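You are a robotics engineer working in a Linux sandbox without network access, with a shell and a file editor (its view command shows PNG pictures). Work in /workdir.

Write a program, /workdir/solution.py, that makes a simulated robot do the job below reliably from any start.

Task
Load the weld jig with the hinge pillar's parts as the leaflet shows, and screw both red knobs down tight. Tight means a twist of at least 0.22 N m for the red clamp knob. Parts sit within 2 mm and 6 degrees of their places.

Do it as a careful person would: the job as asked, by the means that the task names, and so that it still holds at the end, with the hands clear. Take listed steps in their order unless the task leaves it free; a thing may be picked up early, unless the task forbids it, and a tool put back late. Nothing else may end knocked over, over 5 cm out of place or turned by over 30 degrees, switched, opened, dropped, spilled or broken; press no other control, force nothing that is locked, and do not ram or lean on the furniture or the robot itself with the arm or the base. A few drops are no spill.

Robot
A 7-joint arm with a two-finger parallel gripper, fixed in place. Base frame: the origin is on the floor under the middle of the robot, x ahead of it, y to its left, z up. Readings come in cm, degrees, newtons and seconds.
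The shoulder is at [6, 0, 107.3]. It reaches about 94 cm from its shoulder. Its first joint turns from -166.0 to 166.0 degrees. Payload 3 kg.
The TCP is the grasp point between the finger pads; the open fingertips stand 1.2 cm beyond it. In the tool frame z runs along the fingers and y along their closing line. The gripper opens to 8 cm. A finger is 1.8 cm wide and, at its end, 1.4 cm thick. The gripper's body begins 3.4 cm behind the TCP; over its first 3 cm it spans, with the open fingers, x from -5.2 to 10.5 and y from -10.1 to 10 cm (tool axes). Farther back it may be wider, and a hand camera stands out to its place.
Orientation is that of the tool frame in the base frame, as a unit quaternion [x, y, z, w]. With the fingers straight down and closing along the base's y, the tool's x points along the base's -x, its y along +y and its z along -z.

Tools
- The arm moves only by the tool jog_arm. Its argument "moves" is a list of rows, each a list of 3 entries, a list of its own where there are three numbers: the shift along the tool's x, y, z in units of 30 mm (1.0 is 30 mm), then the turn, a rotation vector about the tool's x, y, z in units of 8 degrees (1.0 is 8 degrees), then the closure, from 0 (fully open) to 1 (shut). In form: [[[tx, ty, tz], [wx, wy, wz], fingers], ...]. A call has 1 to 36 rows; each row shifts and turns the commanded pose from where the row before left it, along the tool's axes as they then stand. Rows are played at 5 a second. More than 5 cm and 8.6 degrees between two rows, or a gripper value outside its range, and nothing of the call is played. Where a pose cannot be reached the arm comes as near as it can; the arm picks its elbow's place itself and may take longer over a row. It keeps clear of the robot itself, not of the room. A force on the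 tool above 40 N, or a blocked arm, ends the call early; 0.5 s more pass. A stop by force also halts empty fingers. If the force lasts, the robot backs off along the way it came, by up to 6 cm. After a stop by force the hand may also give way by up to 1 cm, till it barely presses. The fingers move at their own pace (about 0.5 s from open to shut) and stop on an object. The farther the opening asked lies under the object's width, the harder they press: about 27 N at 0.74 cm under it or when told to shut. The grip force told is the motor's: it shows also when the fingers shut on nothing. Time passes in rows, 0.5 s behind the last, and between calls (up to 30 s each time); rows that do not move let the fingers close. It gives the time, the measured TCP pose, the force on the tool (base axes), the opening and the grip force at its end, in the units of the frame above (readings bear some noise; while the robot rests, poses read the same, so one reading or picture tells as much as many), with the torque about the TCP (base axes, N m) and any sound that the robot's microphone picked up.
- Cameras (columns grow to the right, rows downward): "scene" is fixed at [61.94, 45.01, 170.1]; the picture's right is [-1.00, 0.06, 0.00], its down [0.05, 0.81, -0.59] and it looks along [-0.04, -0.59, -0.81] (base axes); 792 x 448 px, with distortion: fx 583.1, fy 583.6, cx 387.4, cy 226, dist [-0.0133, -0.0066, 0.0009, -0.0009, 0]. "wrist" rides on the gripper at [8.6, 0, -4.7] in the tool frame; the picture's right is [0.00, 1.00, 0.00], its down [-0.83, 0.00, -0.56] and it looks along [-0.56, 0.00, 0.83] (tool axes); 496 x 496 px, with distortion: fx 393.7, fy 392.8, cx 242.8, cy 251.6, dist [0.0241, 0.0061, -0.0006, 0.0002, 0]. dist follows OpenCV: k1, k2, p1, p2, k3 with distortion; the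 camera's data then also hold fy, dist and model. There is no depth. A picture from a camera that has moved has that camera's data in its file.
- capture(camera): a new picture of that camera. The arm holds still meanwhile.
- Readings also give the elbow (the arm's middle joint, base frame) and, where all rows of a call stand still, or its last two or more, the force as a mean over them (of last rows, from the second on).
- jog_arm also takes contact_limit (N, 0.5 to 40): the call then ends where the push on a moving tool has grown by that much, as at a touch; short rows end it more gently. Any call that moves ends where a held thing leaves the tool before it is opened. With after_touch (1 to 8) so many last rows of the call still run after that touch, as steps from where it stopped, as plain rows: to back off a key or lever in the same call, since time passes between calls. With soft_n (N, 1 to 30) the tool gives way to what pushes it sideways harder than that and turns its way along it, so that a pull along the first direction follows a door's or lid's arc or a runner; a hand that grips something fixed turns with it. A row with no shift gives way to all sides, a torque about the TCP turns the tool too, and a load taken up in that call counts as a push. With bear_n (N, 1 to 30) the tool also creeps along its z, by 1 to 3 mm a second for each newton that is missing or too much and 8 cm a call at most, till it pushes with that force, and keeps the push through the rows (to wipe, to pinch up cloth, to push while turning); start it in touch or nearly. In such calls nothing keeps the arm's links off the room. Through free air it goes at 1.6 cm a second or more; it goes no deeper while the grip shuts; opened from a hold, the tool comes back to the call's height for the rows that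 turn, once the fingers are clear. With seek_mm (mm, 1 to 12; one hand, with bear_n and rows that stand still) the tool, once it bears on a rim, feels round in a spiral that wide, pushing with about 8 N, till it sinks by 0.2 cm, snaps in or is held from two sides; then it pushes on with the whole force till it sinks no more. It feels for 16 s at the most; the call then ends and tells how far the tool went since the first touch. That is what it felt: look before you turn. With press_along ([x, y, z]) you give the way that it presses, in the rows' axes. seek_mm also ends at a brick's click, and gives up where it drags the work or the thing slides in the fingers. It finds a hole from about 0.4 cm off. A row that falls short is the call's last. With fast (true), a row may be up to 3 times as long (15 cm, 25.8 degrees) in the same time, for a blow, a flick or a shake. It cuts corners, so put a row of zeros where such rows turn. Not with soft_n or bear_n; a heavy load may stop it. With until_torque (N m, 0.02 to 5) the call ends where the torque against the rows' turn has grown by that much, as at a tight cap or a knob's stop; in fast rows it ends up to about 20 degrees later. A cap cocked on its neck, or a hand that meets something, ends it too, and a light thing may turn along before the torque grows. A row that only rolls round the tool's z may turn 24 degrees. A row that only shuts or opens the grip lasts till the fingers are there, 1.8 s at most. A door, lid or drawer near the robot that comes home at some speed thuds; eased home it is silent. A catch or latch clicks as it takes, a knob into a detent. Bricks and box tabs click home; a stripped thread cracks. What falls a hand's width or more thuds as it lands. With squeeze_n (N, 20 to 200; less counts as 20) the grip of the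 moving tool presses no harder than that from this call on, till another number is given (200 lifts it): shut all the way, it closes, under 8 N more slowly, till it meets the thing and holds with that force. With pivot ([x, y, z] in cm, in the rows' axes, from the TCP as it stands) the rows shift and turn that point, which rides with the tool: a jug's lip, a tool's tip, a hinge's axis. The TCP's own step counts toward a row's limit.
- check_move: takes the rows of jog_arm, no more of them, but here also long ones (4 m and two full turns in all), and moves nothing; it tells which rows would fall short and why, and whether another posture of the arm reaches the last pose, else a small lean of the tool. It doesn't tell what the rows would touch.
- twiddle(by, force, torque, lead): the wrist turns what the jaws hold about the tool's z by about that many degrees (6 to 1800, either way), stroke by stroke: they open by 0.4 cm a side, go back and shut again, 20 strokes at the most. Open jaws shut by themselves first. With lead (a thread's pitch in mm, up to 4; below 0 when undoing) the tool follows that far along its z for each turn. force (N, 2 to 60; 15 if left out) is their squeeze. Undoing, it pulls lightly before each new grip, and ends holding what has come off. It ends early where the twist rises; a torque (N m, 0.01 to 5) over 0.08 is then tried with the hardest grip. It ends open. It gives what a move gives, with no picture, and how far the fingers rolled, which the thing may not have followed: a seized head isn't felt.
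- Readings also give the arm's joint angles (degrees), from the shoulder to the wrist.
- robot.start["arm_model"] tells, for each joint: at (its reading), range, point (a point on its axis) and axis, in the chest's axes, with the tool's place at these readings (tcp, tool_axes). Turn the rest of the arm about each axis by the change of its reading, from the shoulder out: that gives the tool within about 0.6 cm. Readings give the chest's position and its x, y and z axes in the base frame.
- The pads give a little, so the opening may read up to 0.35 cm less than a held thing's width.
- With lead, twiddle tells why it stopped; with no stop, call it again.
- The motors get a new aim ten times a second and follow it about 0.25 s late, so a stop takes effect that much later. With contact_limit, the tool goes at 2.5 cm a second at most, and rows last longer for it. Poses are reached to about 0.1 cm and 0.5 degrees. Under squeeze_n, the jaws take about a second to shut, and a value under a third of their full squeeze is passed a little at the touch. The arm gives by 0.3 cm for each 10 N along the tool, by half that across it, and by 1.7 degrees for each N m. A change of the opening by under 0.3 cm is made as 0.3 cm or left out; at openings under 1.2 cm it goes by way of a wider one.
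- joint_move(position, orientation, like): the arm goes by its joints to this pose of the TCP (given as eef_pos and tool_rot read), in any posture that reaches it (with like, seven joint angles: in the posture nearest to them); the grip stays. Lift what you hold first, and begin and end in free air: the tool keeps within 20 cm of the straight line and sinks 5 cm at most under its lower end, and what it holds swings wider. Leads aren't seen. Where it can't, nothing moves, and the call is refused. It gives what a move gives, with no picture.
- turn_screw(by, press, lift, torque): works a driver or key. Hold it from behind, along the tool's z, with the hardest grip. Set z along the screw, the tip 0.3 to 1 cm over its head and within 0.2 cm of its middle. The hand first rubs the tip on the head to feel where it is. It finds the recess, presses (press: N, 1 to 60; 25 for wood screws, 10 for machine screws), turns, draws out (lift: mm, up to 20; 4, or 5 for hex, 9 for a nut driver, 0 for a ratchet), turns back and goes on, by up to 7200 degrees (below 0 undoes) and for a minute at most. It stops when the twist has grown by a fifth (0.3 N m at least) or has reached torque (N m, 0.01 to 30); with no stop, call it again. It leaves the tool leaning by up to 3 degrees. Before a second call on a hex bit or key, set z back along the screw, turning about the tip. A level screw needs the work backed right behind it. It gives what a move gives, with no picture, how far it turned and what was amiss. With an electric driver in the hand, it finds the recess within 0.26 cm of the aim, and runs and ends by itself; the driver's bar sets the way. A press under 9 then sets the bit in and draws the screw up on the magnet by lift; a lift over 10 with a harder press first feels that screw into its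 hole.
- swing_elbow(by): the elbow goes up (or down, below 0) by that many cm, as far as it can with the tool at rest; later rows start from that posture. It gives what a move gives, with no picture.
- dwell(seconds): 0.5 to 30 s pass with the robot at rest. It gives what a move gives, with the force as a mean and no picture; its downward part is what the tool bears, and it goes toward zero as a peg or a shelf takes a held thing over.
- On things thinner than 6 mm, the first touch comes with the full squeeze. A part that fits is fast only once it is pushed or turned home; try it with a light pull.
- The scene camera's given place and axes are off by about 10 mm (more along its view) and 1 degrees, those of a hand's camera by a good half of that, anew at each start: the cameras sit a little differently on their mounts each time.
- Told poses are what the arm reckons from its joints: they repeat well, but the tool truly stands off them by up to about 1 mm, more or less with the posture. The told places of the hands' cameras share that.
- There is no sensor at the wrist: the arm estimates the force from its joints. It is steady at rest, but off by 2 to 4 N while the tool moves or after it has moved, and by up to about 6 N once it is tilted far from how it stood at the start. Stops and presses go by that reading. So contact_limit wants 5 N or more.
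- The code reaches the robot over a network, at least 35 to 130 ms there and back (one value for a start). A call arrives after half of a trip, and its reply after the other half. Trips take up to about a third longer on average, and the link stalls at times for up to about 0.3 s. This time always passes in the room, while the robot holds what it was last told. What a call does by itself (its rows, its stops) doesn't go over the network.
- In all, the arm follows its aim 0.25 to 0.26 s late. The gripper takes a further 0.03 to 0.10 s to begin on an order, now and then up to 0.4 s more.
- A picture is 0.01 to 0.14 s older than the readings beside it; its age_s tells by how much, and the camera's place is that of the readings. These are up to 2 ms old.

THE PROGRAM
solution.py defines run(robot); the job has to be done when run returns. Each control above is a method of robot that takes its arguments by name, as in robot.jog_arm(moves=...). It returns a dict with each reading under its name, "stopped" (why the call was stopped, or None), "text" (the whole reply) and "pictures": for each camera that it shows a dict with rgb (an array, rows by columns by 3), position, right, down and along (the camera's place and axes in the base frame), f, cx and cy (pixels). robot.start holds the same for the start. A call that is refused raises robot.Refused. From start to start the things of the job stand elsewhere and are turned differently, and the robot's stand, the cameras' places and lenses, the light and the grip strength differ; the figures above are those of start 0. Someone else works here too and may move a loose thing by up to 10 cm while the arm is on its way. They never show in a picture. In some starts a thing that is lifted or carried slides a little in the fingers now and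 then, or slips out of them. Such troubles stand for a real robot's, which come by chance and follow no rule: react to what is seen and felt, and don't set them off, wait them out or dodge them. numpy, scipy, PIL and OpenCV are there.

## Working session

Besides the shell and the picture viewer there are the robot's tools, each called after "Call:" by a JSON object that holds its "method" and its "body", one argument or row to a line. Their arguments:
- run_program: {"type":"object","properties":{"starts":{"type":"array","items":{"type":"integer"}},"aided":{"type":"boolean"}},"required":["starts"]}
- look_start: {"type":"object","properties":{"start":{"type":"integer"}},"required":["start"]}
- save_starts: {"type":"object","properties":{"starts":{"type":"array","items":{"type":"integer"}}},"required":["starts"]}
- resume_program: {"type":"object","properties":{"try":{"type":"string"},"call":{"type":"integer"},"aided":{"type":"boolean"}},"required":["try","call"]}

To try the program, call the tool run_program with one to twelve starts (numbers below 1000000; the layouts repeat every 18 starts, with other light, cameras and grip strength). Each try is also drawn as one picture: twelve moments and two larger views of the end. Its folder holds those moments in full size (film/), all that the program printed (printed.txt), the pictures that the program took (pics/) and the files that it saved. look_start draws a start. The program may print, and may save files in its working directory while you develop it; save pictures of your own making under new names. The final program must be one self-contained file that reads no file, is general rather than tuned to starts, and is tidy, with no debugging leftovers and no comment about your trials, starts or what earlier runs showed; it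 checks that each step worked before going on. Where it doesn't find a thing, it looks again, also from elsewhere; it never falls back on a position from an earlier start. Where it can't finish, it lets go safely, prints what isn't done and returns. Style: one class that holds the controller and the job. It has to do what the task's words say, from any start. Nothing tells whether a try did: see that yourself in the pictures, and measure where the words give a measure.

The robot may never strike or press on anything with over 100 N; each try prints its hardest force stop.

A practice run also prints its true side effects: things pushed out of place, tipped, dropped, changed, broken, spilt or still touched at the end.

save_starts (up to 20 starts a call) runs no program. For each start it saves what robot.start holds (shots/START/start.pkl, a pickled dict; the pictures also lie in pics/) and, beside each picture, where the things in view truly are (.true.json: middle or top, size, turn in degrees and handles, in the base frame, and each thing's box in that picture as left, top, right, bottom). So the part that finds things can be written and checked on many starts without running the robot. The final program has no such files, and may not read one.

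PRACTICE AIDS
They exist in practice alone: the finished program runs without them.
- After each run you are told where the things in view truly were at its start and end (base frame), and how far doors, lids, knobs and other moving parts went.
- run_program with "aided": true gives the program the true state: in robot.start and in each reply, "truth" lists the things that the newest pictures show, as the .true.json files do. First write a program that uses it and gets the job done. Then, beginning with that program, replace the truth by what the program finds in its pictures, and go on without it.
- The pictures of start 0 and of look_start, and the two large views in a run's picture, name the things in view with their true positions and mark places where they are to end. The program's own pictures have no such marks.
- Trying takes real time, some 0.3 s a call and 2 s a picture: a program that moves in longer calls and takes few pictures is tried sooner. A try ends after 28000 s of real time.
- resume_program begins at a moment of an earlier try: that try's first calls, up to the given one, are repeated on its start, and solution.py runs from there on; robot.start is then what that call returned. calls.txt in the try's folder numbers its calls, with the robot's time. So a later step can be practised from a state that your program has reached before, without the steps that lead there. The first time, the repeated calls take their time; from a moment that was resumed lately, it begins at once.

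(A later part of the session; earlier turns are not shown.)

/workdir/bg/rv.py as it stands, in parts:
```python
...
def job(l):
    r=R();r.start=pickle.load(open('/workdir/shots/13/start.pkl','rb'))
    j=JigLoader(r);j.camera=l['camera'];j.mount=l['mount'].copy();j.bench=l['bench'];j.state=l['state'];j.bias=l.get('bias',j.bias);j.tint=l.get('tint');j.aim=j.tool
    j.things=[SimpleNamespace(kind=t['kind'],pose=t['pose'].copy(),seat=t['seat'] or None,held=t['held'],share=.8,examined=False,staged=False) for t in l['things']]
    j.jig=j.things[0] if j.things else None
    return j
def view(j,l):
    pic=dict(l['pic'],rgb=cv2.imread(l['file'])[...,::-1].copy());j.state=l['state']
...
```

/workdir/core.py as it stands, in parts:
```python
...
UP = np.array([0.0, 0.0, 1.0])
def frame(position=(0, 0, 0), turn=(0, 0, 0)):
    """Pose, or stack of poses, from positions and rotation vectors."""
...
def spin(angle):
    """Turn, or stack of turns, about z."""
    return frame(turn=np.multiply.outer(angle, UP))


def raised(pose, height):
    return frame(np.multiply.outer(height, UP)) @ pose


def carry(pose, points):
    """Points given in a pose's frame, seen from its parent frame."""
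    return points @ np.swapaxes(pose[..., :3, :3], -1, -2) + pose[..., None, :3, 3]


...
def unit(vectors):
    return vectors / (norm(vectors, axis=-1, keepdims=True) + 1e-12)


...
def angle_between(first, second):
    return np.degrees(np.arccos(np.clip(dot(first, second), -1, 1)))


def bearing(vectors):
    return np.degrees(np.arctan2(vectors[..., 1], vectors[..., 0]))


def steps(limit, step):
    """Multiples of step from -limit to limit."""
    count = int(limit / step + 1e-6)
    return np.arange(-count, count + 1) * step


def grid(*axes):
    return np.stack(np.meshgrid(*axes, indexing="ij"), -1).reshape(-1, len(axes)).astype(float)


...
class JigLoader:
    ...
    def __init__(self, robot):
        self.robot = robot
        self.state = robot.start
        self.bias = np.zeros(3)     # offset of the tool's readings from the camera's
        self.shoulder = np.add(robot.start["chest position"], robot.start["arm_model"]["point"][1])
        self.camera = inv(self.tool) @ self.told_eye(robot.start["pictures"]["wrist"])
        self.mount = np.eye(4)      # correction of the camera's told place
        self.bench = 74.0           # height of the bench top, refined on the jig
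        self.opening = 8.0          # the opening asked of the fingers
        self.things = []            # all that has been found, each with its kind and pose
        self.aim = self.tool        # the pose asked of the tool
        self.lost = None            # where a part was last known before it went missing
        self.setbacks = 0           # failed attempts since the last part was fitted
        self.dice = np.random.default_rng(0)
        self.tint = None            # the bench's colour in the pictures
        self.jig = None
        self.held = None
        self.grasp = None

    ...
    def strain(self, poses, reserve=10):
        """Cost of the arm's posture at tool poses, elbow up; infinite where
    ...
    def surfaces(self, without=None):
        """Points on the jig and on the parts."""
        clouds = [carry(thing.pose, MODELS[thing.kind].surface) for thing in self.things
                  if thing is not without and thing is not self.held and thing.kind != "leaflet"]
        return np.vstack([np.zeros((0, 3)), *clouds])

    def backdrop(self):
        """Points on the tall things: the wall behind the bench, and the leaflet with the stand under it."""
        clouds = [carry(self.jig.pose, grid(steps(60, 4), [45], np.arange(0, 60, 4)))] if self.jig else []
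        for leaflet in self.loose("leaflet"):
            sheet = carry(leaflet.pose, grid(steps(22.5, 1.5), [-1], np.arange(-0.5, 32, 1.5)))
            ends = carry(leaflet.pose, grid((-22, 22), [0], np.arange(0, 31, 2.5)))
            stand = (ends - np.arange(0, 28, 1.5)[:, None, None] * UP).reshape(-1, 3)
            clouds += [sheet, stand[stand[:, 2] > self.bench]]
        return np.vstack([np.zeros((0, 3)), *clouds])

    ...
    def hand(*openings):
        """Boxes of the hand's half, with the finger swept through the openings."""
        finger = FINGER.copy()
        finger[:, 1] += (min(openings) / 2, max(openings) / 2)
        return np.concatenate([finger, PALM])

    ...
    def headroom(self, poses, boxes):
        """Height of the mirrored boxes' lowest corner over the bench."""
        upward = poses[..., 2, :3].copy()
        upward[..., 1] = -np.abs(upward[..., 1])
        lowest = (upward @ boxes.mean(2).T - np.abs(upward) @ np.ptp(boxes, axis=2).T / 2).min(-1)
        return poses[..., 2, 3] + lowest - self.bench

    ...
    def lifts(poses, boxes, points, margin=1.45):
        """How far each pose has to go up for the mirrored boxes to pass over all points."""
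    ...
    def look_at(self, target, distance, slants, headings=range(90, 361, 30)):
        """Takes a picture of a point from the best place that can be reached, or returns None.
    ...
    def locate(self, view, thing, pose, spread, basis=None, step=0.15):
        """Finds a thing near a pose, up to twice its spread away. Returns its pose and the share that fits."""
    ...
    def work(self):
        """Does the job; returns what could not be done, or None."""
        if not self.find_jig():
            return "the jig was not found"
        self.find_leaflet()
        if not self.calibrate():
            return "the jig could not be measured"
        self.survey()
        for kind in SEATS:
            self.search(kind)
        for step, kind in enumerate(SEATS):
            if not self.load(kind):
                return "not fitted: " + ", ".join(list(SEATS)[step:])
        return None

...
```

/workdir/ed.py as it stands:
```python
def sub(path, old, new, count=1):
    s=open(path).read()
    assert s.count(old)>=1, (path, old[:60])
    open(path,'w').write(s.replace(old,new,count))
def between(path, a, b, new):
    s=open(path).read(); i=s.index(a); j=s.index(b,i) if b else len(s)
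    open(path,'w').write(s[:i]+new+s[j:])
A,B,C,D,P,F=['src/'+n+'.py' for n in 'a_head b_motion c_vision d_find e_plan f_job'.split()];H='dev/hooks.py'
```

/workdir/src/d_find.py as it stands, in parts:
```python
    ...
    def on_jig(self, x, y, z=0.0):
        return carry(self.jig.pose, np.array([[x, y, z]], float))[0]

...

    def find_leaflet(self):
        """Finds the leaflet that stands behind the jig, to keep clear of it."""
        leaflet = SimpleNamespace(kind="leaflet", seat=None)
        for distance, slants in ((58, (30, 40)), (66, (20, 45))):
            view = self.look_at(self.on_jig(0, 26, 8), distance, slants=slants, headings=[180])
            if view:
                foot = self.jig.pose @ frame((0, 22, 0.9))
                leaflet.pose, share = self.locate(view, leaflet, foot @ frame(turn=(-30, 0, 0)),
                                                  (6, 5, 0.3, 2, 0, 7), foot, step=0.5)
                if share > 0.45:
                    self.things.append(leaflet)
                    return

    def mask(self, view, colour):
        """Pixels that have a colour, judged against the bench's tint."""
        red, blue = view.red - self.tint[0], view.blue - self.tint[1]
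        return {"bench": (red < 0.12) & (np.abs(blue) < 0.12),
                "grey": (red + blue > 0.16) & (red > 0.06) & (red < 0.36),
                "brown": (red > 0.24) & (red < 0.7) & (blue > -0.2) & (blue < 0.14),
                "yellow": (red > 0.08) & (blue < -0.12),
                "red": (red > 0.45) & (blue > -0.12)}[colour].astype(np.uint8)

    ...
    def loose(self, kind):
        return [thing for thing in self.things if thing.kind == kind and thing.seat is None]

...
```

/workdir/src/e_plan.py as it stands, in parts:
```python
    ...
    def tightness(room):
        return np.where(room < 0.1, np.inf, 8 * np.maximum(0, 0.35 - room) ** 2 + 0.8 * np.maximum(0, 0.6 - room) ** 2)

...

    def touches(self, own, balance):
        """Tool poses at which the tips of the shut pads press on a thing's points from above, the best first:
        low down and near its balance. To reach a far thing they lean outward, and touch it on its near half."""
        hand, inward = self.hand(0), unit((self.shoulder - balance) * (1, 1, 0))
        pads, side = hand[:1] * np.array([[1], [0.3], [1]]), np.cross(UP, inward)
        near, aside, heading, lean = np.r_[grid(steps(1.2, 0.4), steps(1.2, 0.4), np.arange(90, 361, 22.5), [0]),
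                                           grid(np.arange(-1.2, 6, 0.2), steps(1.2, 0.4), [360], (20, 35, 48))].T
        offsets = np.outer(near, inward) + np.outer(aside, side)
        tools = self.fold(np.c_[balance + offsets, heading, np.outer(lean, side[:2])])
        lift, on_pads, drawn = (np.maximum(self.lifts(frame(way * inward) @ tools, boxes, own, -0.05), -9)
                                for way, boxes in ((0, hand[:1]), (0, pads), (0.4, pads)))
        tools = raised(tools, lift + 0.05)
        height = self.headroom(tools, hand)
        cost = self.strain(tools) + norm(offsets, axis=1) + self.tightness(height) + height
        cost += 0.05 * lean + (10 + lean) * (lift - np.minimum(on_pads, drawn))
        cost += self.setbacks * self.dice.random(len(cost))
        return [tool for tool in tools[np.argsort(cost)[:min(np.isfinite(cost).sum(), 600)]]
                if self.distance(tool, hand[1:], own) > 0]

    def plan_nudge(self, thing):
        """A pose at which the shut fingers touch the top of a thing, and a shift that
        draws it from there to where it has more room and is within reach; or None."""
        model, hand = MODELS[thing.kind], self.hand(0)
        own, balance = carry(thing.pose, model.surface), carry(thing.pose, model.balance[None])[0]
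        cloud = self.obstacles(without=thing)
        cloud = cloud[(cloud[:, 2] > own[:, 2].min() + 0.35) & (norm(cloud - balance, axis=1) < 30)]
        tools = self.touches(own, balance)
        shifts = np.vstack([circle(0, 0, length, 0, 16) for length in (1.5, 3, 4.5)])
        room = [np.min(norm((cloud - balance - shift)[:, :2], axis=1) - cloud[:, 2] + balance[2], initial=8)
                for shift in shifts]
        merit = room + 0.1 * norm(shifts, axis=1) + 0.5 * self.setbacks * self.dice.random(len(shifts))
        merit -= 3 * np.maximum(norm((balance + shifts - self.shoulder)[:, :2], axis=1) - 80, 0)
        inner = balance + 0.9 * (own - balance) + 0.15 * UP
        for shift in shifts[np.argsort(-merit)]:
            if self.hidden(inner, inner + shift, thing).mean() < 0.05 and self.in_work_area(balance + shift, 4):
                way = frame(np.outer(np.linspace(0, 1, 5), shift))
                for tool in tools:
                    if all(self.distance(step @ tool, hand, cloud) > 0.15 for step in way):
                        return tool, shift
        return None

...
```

```bash
cd /workdir; cat > /tmp/e5.py <<'EOF'
from ed import *
between(D, "    def find_leaflet(", "    def mask(", '''    def find_leaflet(self):
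        """Finds the leaflet that stands behind the jig, to keep clear of it, or measures it anew."""
        leaflet = SimpleNamespace(kind="leaflet", seat=None)
        for distance, slants in ((58, (30, 40)), (66, (20, 45))):
            view = self.look_at(self.on_jig(0, 26, 8), distance, slants=slants, headings=[180])
            if view:
                known = self.loose("leaflet")
                leaflet = known[0] if known else leaflet
                foot = self.jig.pose @ frame((0, 22, 1))
                pose, share = self.locate(view, leaflet, foot @ frame(turn=(-31, 0, 0)),
                                          (8, 5, 0.2, 1.5, 0, 8), foot, step=0.5)
                if share > 0.45:
                    leaflet.pose = pose
                    self.things += [] if known else [leaflet]
                    return

''')
between(D, "    def find_leaflet(", "    def mask(", '''    def find_leaflet(self):
        """Finds the leaflet that stands behind the jig, to keep clear of it."""
        leaflet, foot = self.leaflet or SimpleNamespace(kind="leaflet", seat=None), self.jig.pose @ frame((0, 22, 1))
        for distance, slants in ((58, (30, 40)), (66, (20, 45))):
            view = self.look_at(self.on_jig(0, 26, 8), distance, slants=slants, headings=[180])
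            if view:
                pose, share = self.locate(view, leaflet, foot @ frame(turn=(-31, 0, 0)),
                                          (8, 5, 0.2, 1.5, 0, 8), foot, step=0.5)
                if share > 0.45:
                    self.things += [] if self.leaflet else [leaflet]
                    self.leaflet, leaflet.pose = leaflet, pose
                    return

''')
sub(A, "        self.jig = None\n", "        self.jig = None\n        self.leaflet = None\n")
sub(B, 'thing is not self.held and thing.kind != "leaflet"]', 'thing is not self.held and thing is not self.leaflet]')
sub(B, '''        for leaflet in self.loose("leaflet"):
            sheet = carry(leaflet.pose, grid(steps(22.5, 1.5), [-1], np.arange(-0.5, 32, 1.5)))
            ends = carry(leaflet.pose, grid((-22, 22), [0], np.arange(0, 31, 2.5)))
''', '''        if self.leaflet:
            sheet = carry(self.leaflet.pose, grid(np.linspace(-21.5, 21.5, 29), [-0.8], np.arange(-1, 31, 1.5)))
            ends = carry(self.leaflet.pose, grid((-21.5, 21.5), [0], np.arange(0, 31, 2.5)))
''')
sub(F, '''            return "the jig could not be measured"
''', '''            return "the jig could not be measured"
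        self.find_leaflet()
''')
between(P, "    def touches(", "    def plan_nudge(", '''    def touches(self, own, balance, cloud):
        """Tool poses, clear of a cloud of points, at which the tips of the shut pads press on a thing's own points
        from above. The best come first: low down, near its balance, and leaning no more than the reach calls for."""
        hand, (heading, lean) = self.hand(0), grid(np.arange(90, 361, 15), (0, 15, -15, 30, -30, 45, -45)).T
        spots = own[np.unique(np.rint(own[:, :2] / 0.45), axis=0, return_index=True)[1]]
        spots = spots[np.argsort(norm((spots - balance)[:, :2], axis=1))[:160]]
        tools = spin(heading + bearing(balance - self.shoulder)) @ frame(turn=np.outer(lean, (0, 1, 0)))
        tools = (frame(spots * (1, 1, 0) + own[:, 2].max() * UP)[:, None] @ tools @ frame(turn=(180, 0, 0)))
        tools = tools.reshape(-1, 4, 4)
        tools = tools[np.isfinite(self.strain(tools))]
        pads, back = hand[:1] * np.array([[1], [0.3], [1]]), frame(-0.4 * unit(tools[:, :3, 2] * (1, 1, 0) + 1e-6 * UP))
        lift, on_pads, drawn = (np.maximum(self.lifts(poses, boxes, own, -0.05), -9)
                                for poses, boxes in ((tools, hand[:1]), (tools, pads), (back @ tools, pads)))
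        tools = raised(tools, lift + 0.05)
        height, lean = self.headroom(tools, hand), angle_between(-UP, tools[:, :3, 2])
        cost = self.strain(tools) + norm(tools[:, :2, 3] - balance[:2], axis=1) + self.tightness(height) + height
        cost += 0.05 * lean + (10 + lean) * (lift - np.minimum(on_pads, drawn))
        cost += self.setbacks * self.dice.random(len(cost))
        return [tool for tool in tools[np.argsort(cost)[:min(np.isfinite(cost).sum(), 600)]]
                if self.distance(tool, hand[1:], own) > 0]

''')
EOF
PYTHONPATH=. python3 /tmp/e5.py; python3 - <<'EOF'
import re
s=open('/workdir/rv.py').read()
s=s.replace("    j.jig=j.things[0] if j.things else None\n","    j.jig=j.things[0] if j.things else None\n    j.leaflet=next((t for t in j.things if t.kind=='leaflet'),None)\n")
open('/workdir/rv.py','w').write(s)
EOF
sed -n '/def plan_nudge/,/def stands/p' src/e_plan.py
```

```text
    def plan_nudge(self, thing):
        """A pose at which the shut fingers touch the top of a thing, and a shift that
        draws it from there to where it has more room and is within reach; or None."""
        model, hand = MODELS[thing.kind], self.hand(0)
        own, balance = carry(thing.pose, model.surface), carry(thing.pose, model.balance[None])[0]
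        cloud = self.obstacles(without=thing)
        cloud = cloud[(cloud[:, 2] > own[:, 2].min() + 0.35) & (norm(cloud - balance, axis=1) < 30)]
        tools = self.touches(own, balance)
        shifts = np.vstack([circle(0, 0, length, 0, 16) for length in (1.5, 3, 4.5)])
        room = [np.min(norm((cloud - balance - shift)[:, :2], axis=1) - cloud[:, 2] + balance[2], initial=8)
                for shift in shifts]
        merit = room + 0.1 * norm(shifts, axis=1) + 0.5 * self.setbacks * self.dice.random(len(shifts))
        merit -= 3 * np.maximum(norm((balance + shifts - self.shoulder)[:, :2], axis=1) - 80, 0)
        inner = balance + 0.9 * (own - balance) + 0.15 * UP
        for shift in shifts[np.argsort(-merit)]:
            if self.hidden(inner, inner + shift, thing).mean() < 0.05 and self.in_work_area(balance + shift, 4):
                way = frame(np.outer(np.linspace(0, 1, 5), shift))
                for tool in tools:
                    if all(self.distance(step @ tool, hand, cloud) > 0.15 for step in way):
                        return tool, shift
        return None

    def stands(self, thing):Traceback (most recent call last):
  File "/tmp/e5.py", line 33, in <module>
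    sub(A, "        self.jig = None\n", "        self.jig = None\n        self.leaflet = None\n")
    ~~~^^^^^^^^^^^^^^^^^^^^^^^^^^^^^^^^^^^^^^^^^^^^^^^^^^^^^^^^^^^^^^^^^^^^^^^^^^^^^^^^^^^^^^^^^^
  File "/workdir/ed.py", line 3, in sub
    assert s.count(old)>=1, (path, old[:60])
           ^^^^^^^^^^^^^^^
AssertionError: ('src/a_head.py', '        self.jig = None\n')
```

```bash
cd /workdir && cat /tmp/e5.py && wc -l src/*.py
```

```text
from ed import *
between(D, "    def find_leaflet(", "    def mask(", '''    def find_leaflet(self):
        """Finds the leaflet that stands behind the jig, to keep clear of it, or measures it anew."""
        leaflet = SimpleNamespace(kind="leaflet", seat=None)
        for distance, slants in ((58, (30, 40)), (66, (20, 45))):
            view = self.look_at(self.on_jig(0, 26, 8), distance, slants=slants, headings=[180])
            if view:
                known = self.loose("leaflet")
                leaflet = known[0] if known else leaflet
                foot = self.jig.pose @ frame((0, 22, 1))
                pose, share = self.locate(view, leaflet, foot @ frame(turn=(-31, 0, 0)),
                                          (8, 5, 0.2, 1.5, 0, 8), foot, step=0.5)
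                if share > 0.45:
                    leaflet.pose = pose
                    self.things += [] if known else [leaflet]
                    return

''')
between(D, "    def find_leaflet(", "    def mask(", '''    def find_leaflet(self):
        """Finds the leaflet that stands behind the jig, to keep clear of it."""
        leaflet, foot = self.leaflet or SimpleNamespace(kind="leaflet", seat=None), self.jig.pose @ frame((0, 22, 1))
        for distance, slants in ((58, (30, 40)), (66, (20, 45))):
            view = self.look_at(self.on_jig(0, 26, 8), distance, slants=slants, headings=[180])
            if view:
                pose, share = self.locate(view, leaflet, foot @ frame(turn=(-31, 0, 0)),
                                          (8, 5, 0.2, 1.5, 0, 8), foot, step=0.5)
                if share > 0.45:
                    self.things += [] if self.leaflet else [leaflet]
                    self.leaflet, leaflet.pose = leaflet, pose
                    return

''')
sub(A, "        self.jig = None\n", "        self.jig = None\n        self.leaflet = None\n")
sub(B, 'thing is not self.held and thing.kind != "leaflet"]', 'thing is not self.held and thing is not self.leaflet]')
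sub(B, '''        for leaflet in self.loose("leaflet"):
            sheet = carry(leaflet.pose, grid(steps(22.5, 1.5), [-1], np.arange(-0.5, 32, 1.5)))
            ends = carry(leaflet.pose, grid((-22, 22), [0], np.arange(0, 31, 2.5)))
''', '''        if self.leaflet:
            sheet = carry(self.leaflet.pose, grid(np.linspace(-21.5, 21.5, 29), [-0.8], np.arange(-1, 31, 1.5)))
            ends = carry(self.leaflet.pose, grid((-21.5, 21.5), [0], np.arange(0, 31, 2.5)))
''')
sub(F, '''            return "the jig could not be measured"
''', '''            return "the jig could not be measured"
        self.find_leaflet()
''')
between(P, "    def touches(", "    def plan_nudge(", '''    def touches(self, own, balance, cloud):
        """Tool poses, clear of a cloud of points, at which the tips of the shut pads press on a thing's own points
        from above. The best come first: low down, near its balance, and leaning no more than the reach calls for."""
        hand, (heading, lean) = self.hand(0), grid(np.arange(90, 361, 15), (0, 15, -15, 30, -30, 45, -45)).T
        spots = own[np.unique(np.rint(own[:, :2] / 0.45), axis=0, return_index=True)[1]]
        spots = spots[np.argsort(norm((spots - balance)[:, :2], axis=1))[:160]]
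        tools = spin(heading + bearing(balance - self.shoulder)) @ frame(turn=np.outer(lean, (0, 1, 0)))
        tools = (frame(spots * (1, 1, 0) + own[:, 2].max() * UP)[:, None] @ tools @ frame(turn=(180, 0, 0)))
        tools = tools.reshape(-1, 4, 4)
        tools = tools[np.isfinite(self.strain(tools))]
        pads, back = hand[:1] * np.array([[1], [0.3], [1]]), frame(-0.4 * unit(tools[:, :3, 2] * (1, 1, 0) + 1e-6 * UP))
        lift, on_pads, drawn = (np.maximum(self.lifts(poses, boxes, own, -0.05), -9)
                                for poses, boxes in ((tools, hand[:1]), (tools, pads), (back @ tools, pads)))
        tools = raised(tools, lift + 0.05)
        height, lean = self.headroom(tools, hand), angle_between(-UP, tools[:, :3, 2])
        cost = self.strain(tools) + norm(tools[:, :2, 3] - balance[:2], axis=1) + self.tightness(height) + height
        cost += 0.05 * lean + (10 + lean) * (lift - np.minimum(on_pads, drawn))
        cost += self.setbacks * self.dice.random(len(cost))
        return [tool for tool in tools[np.argsort(cost)[:min(np.isfinite(cost).sum(), 600)]]
                if self.distance(tool, hand[1:], own) > 0]

''')
  252 src/a_head.py
  290 src/b_motion.py
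  218 src/c_vision.py
  395 src/d_find.py
  195 src/e_plan.py
  284 src/f_job.py
 1634 total
```

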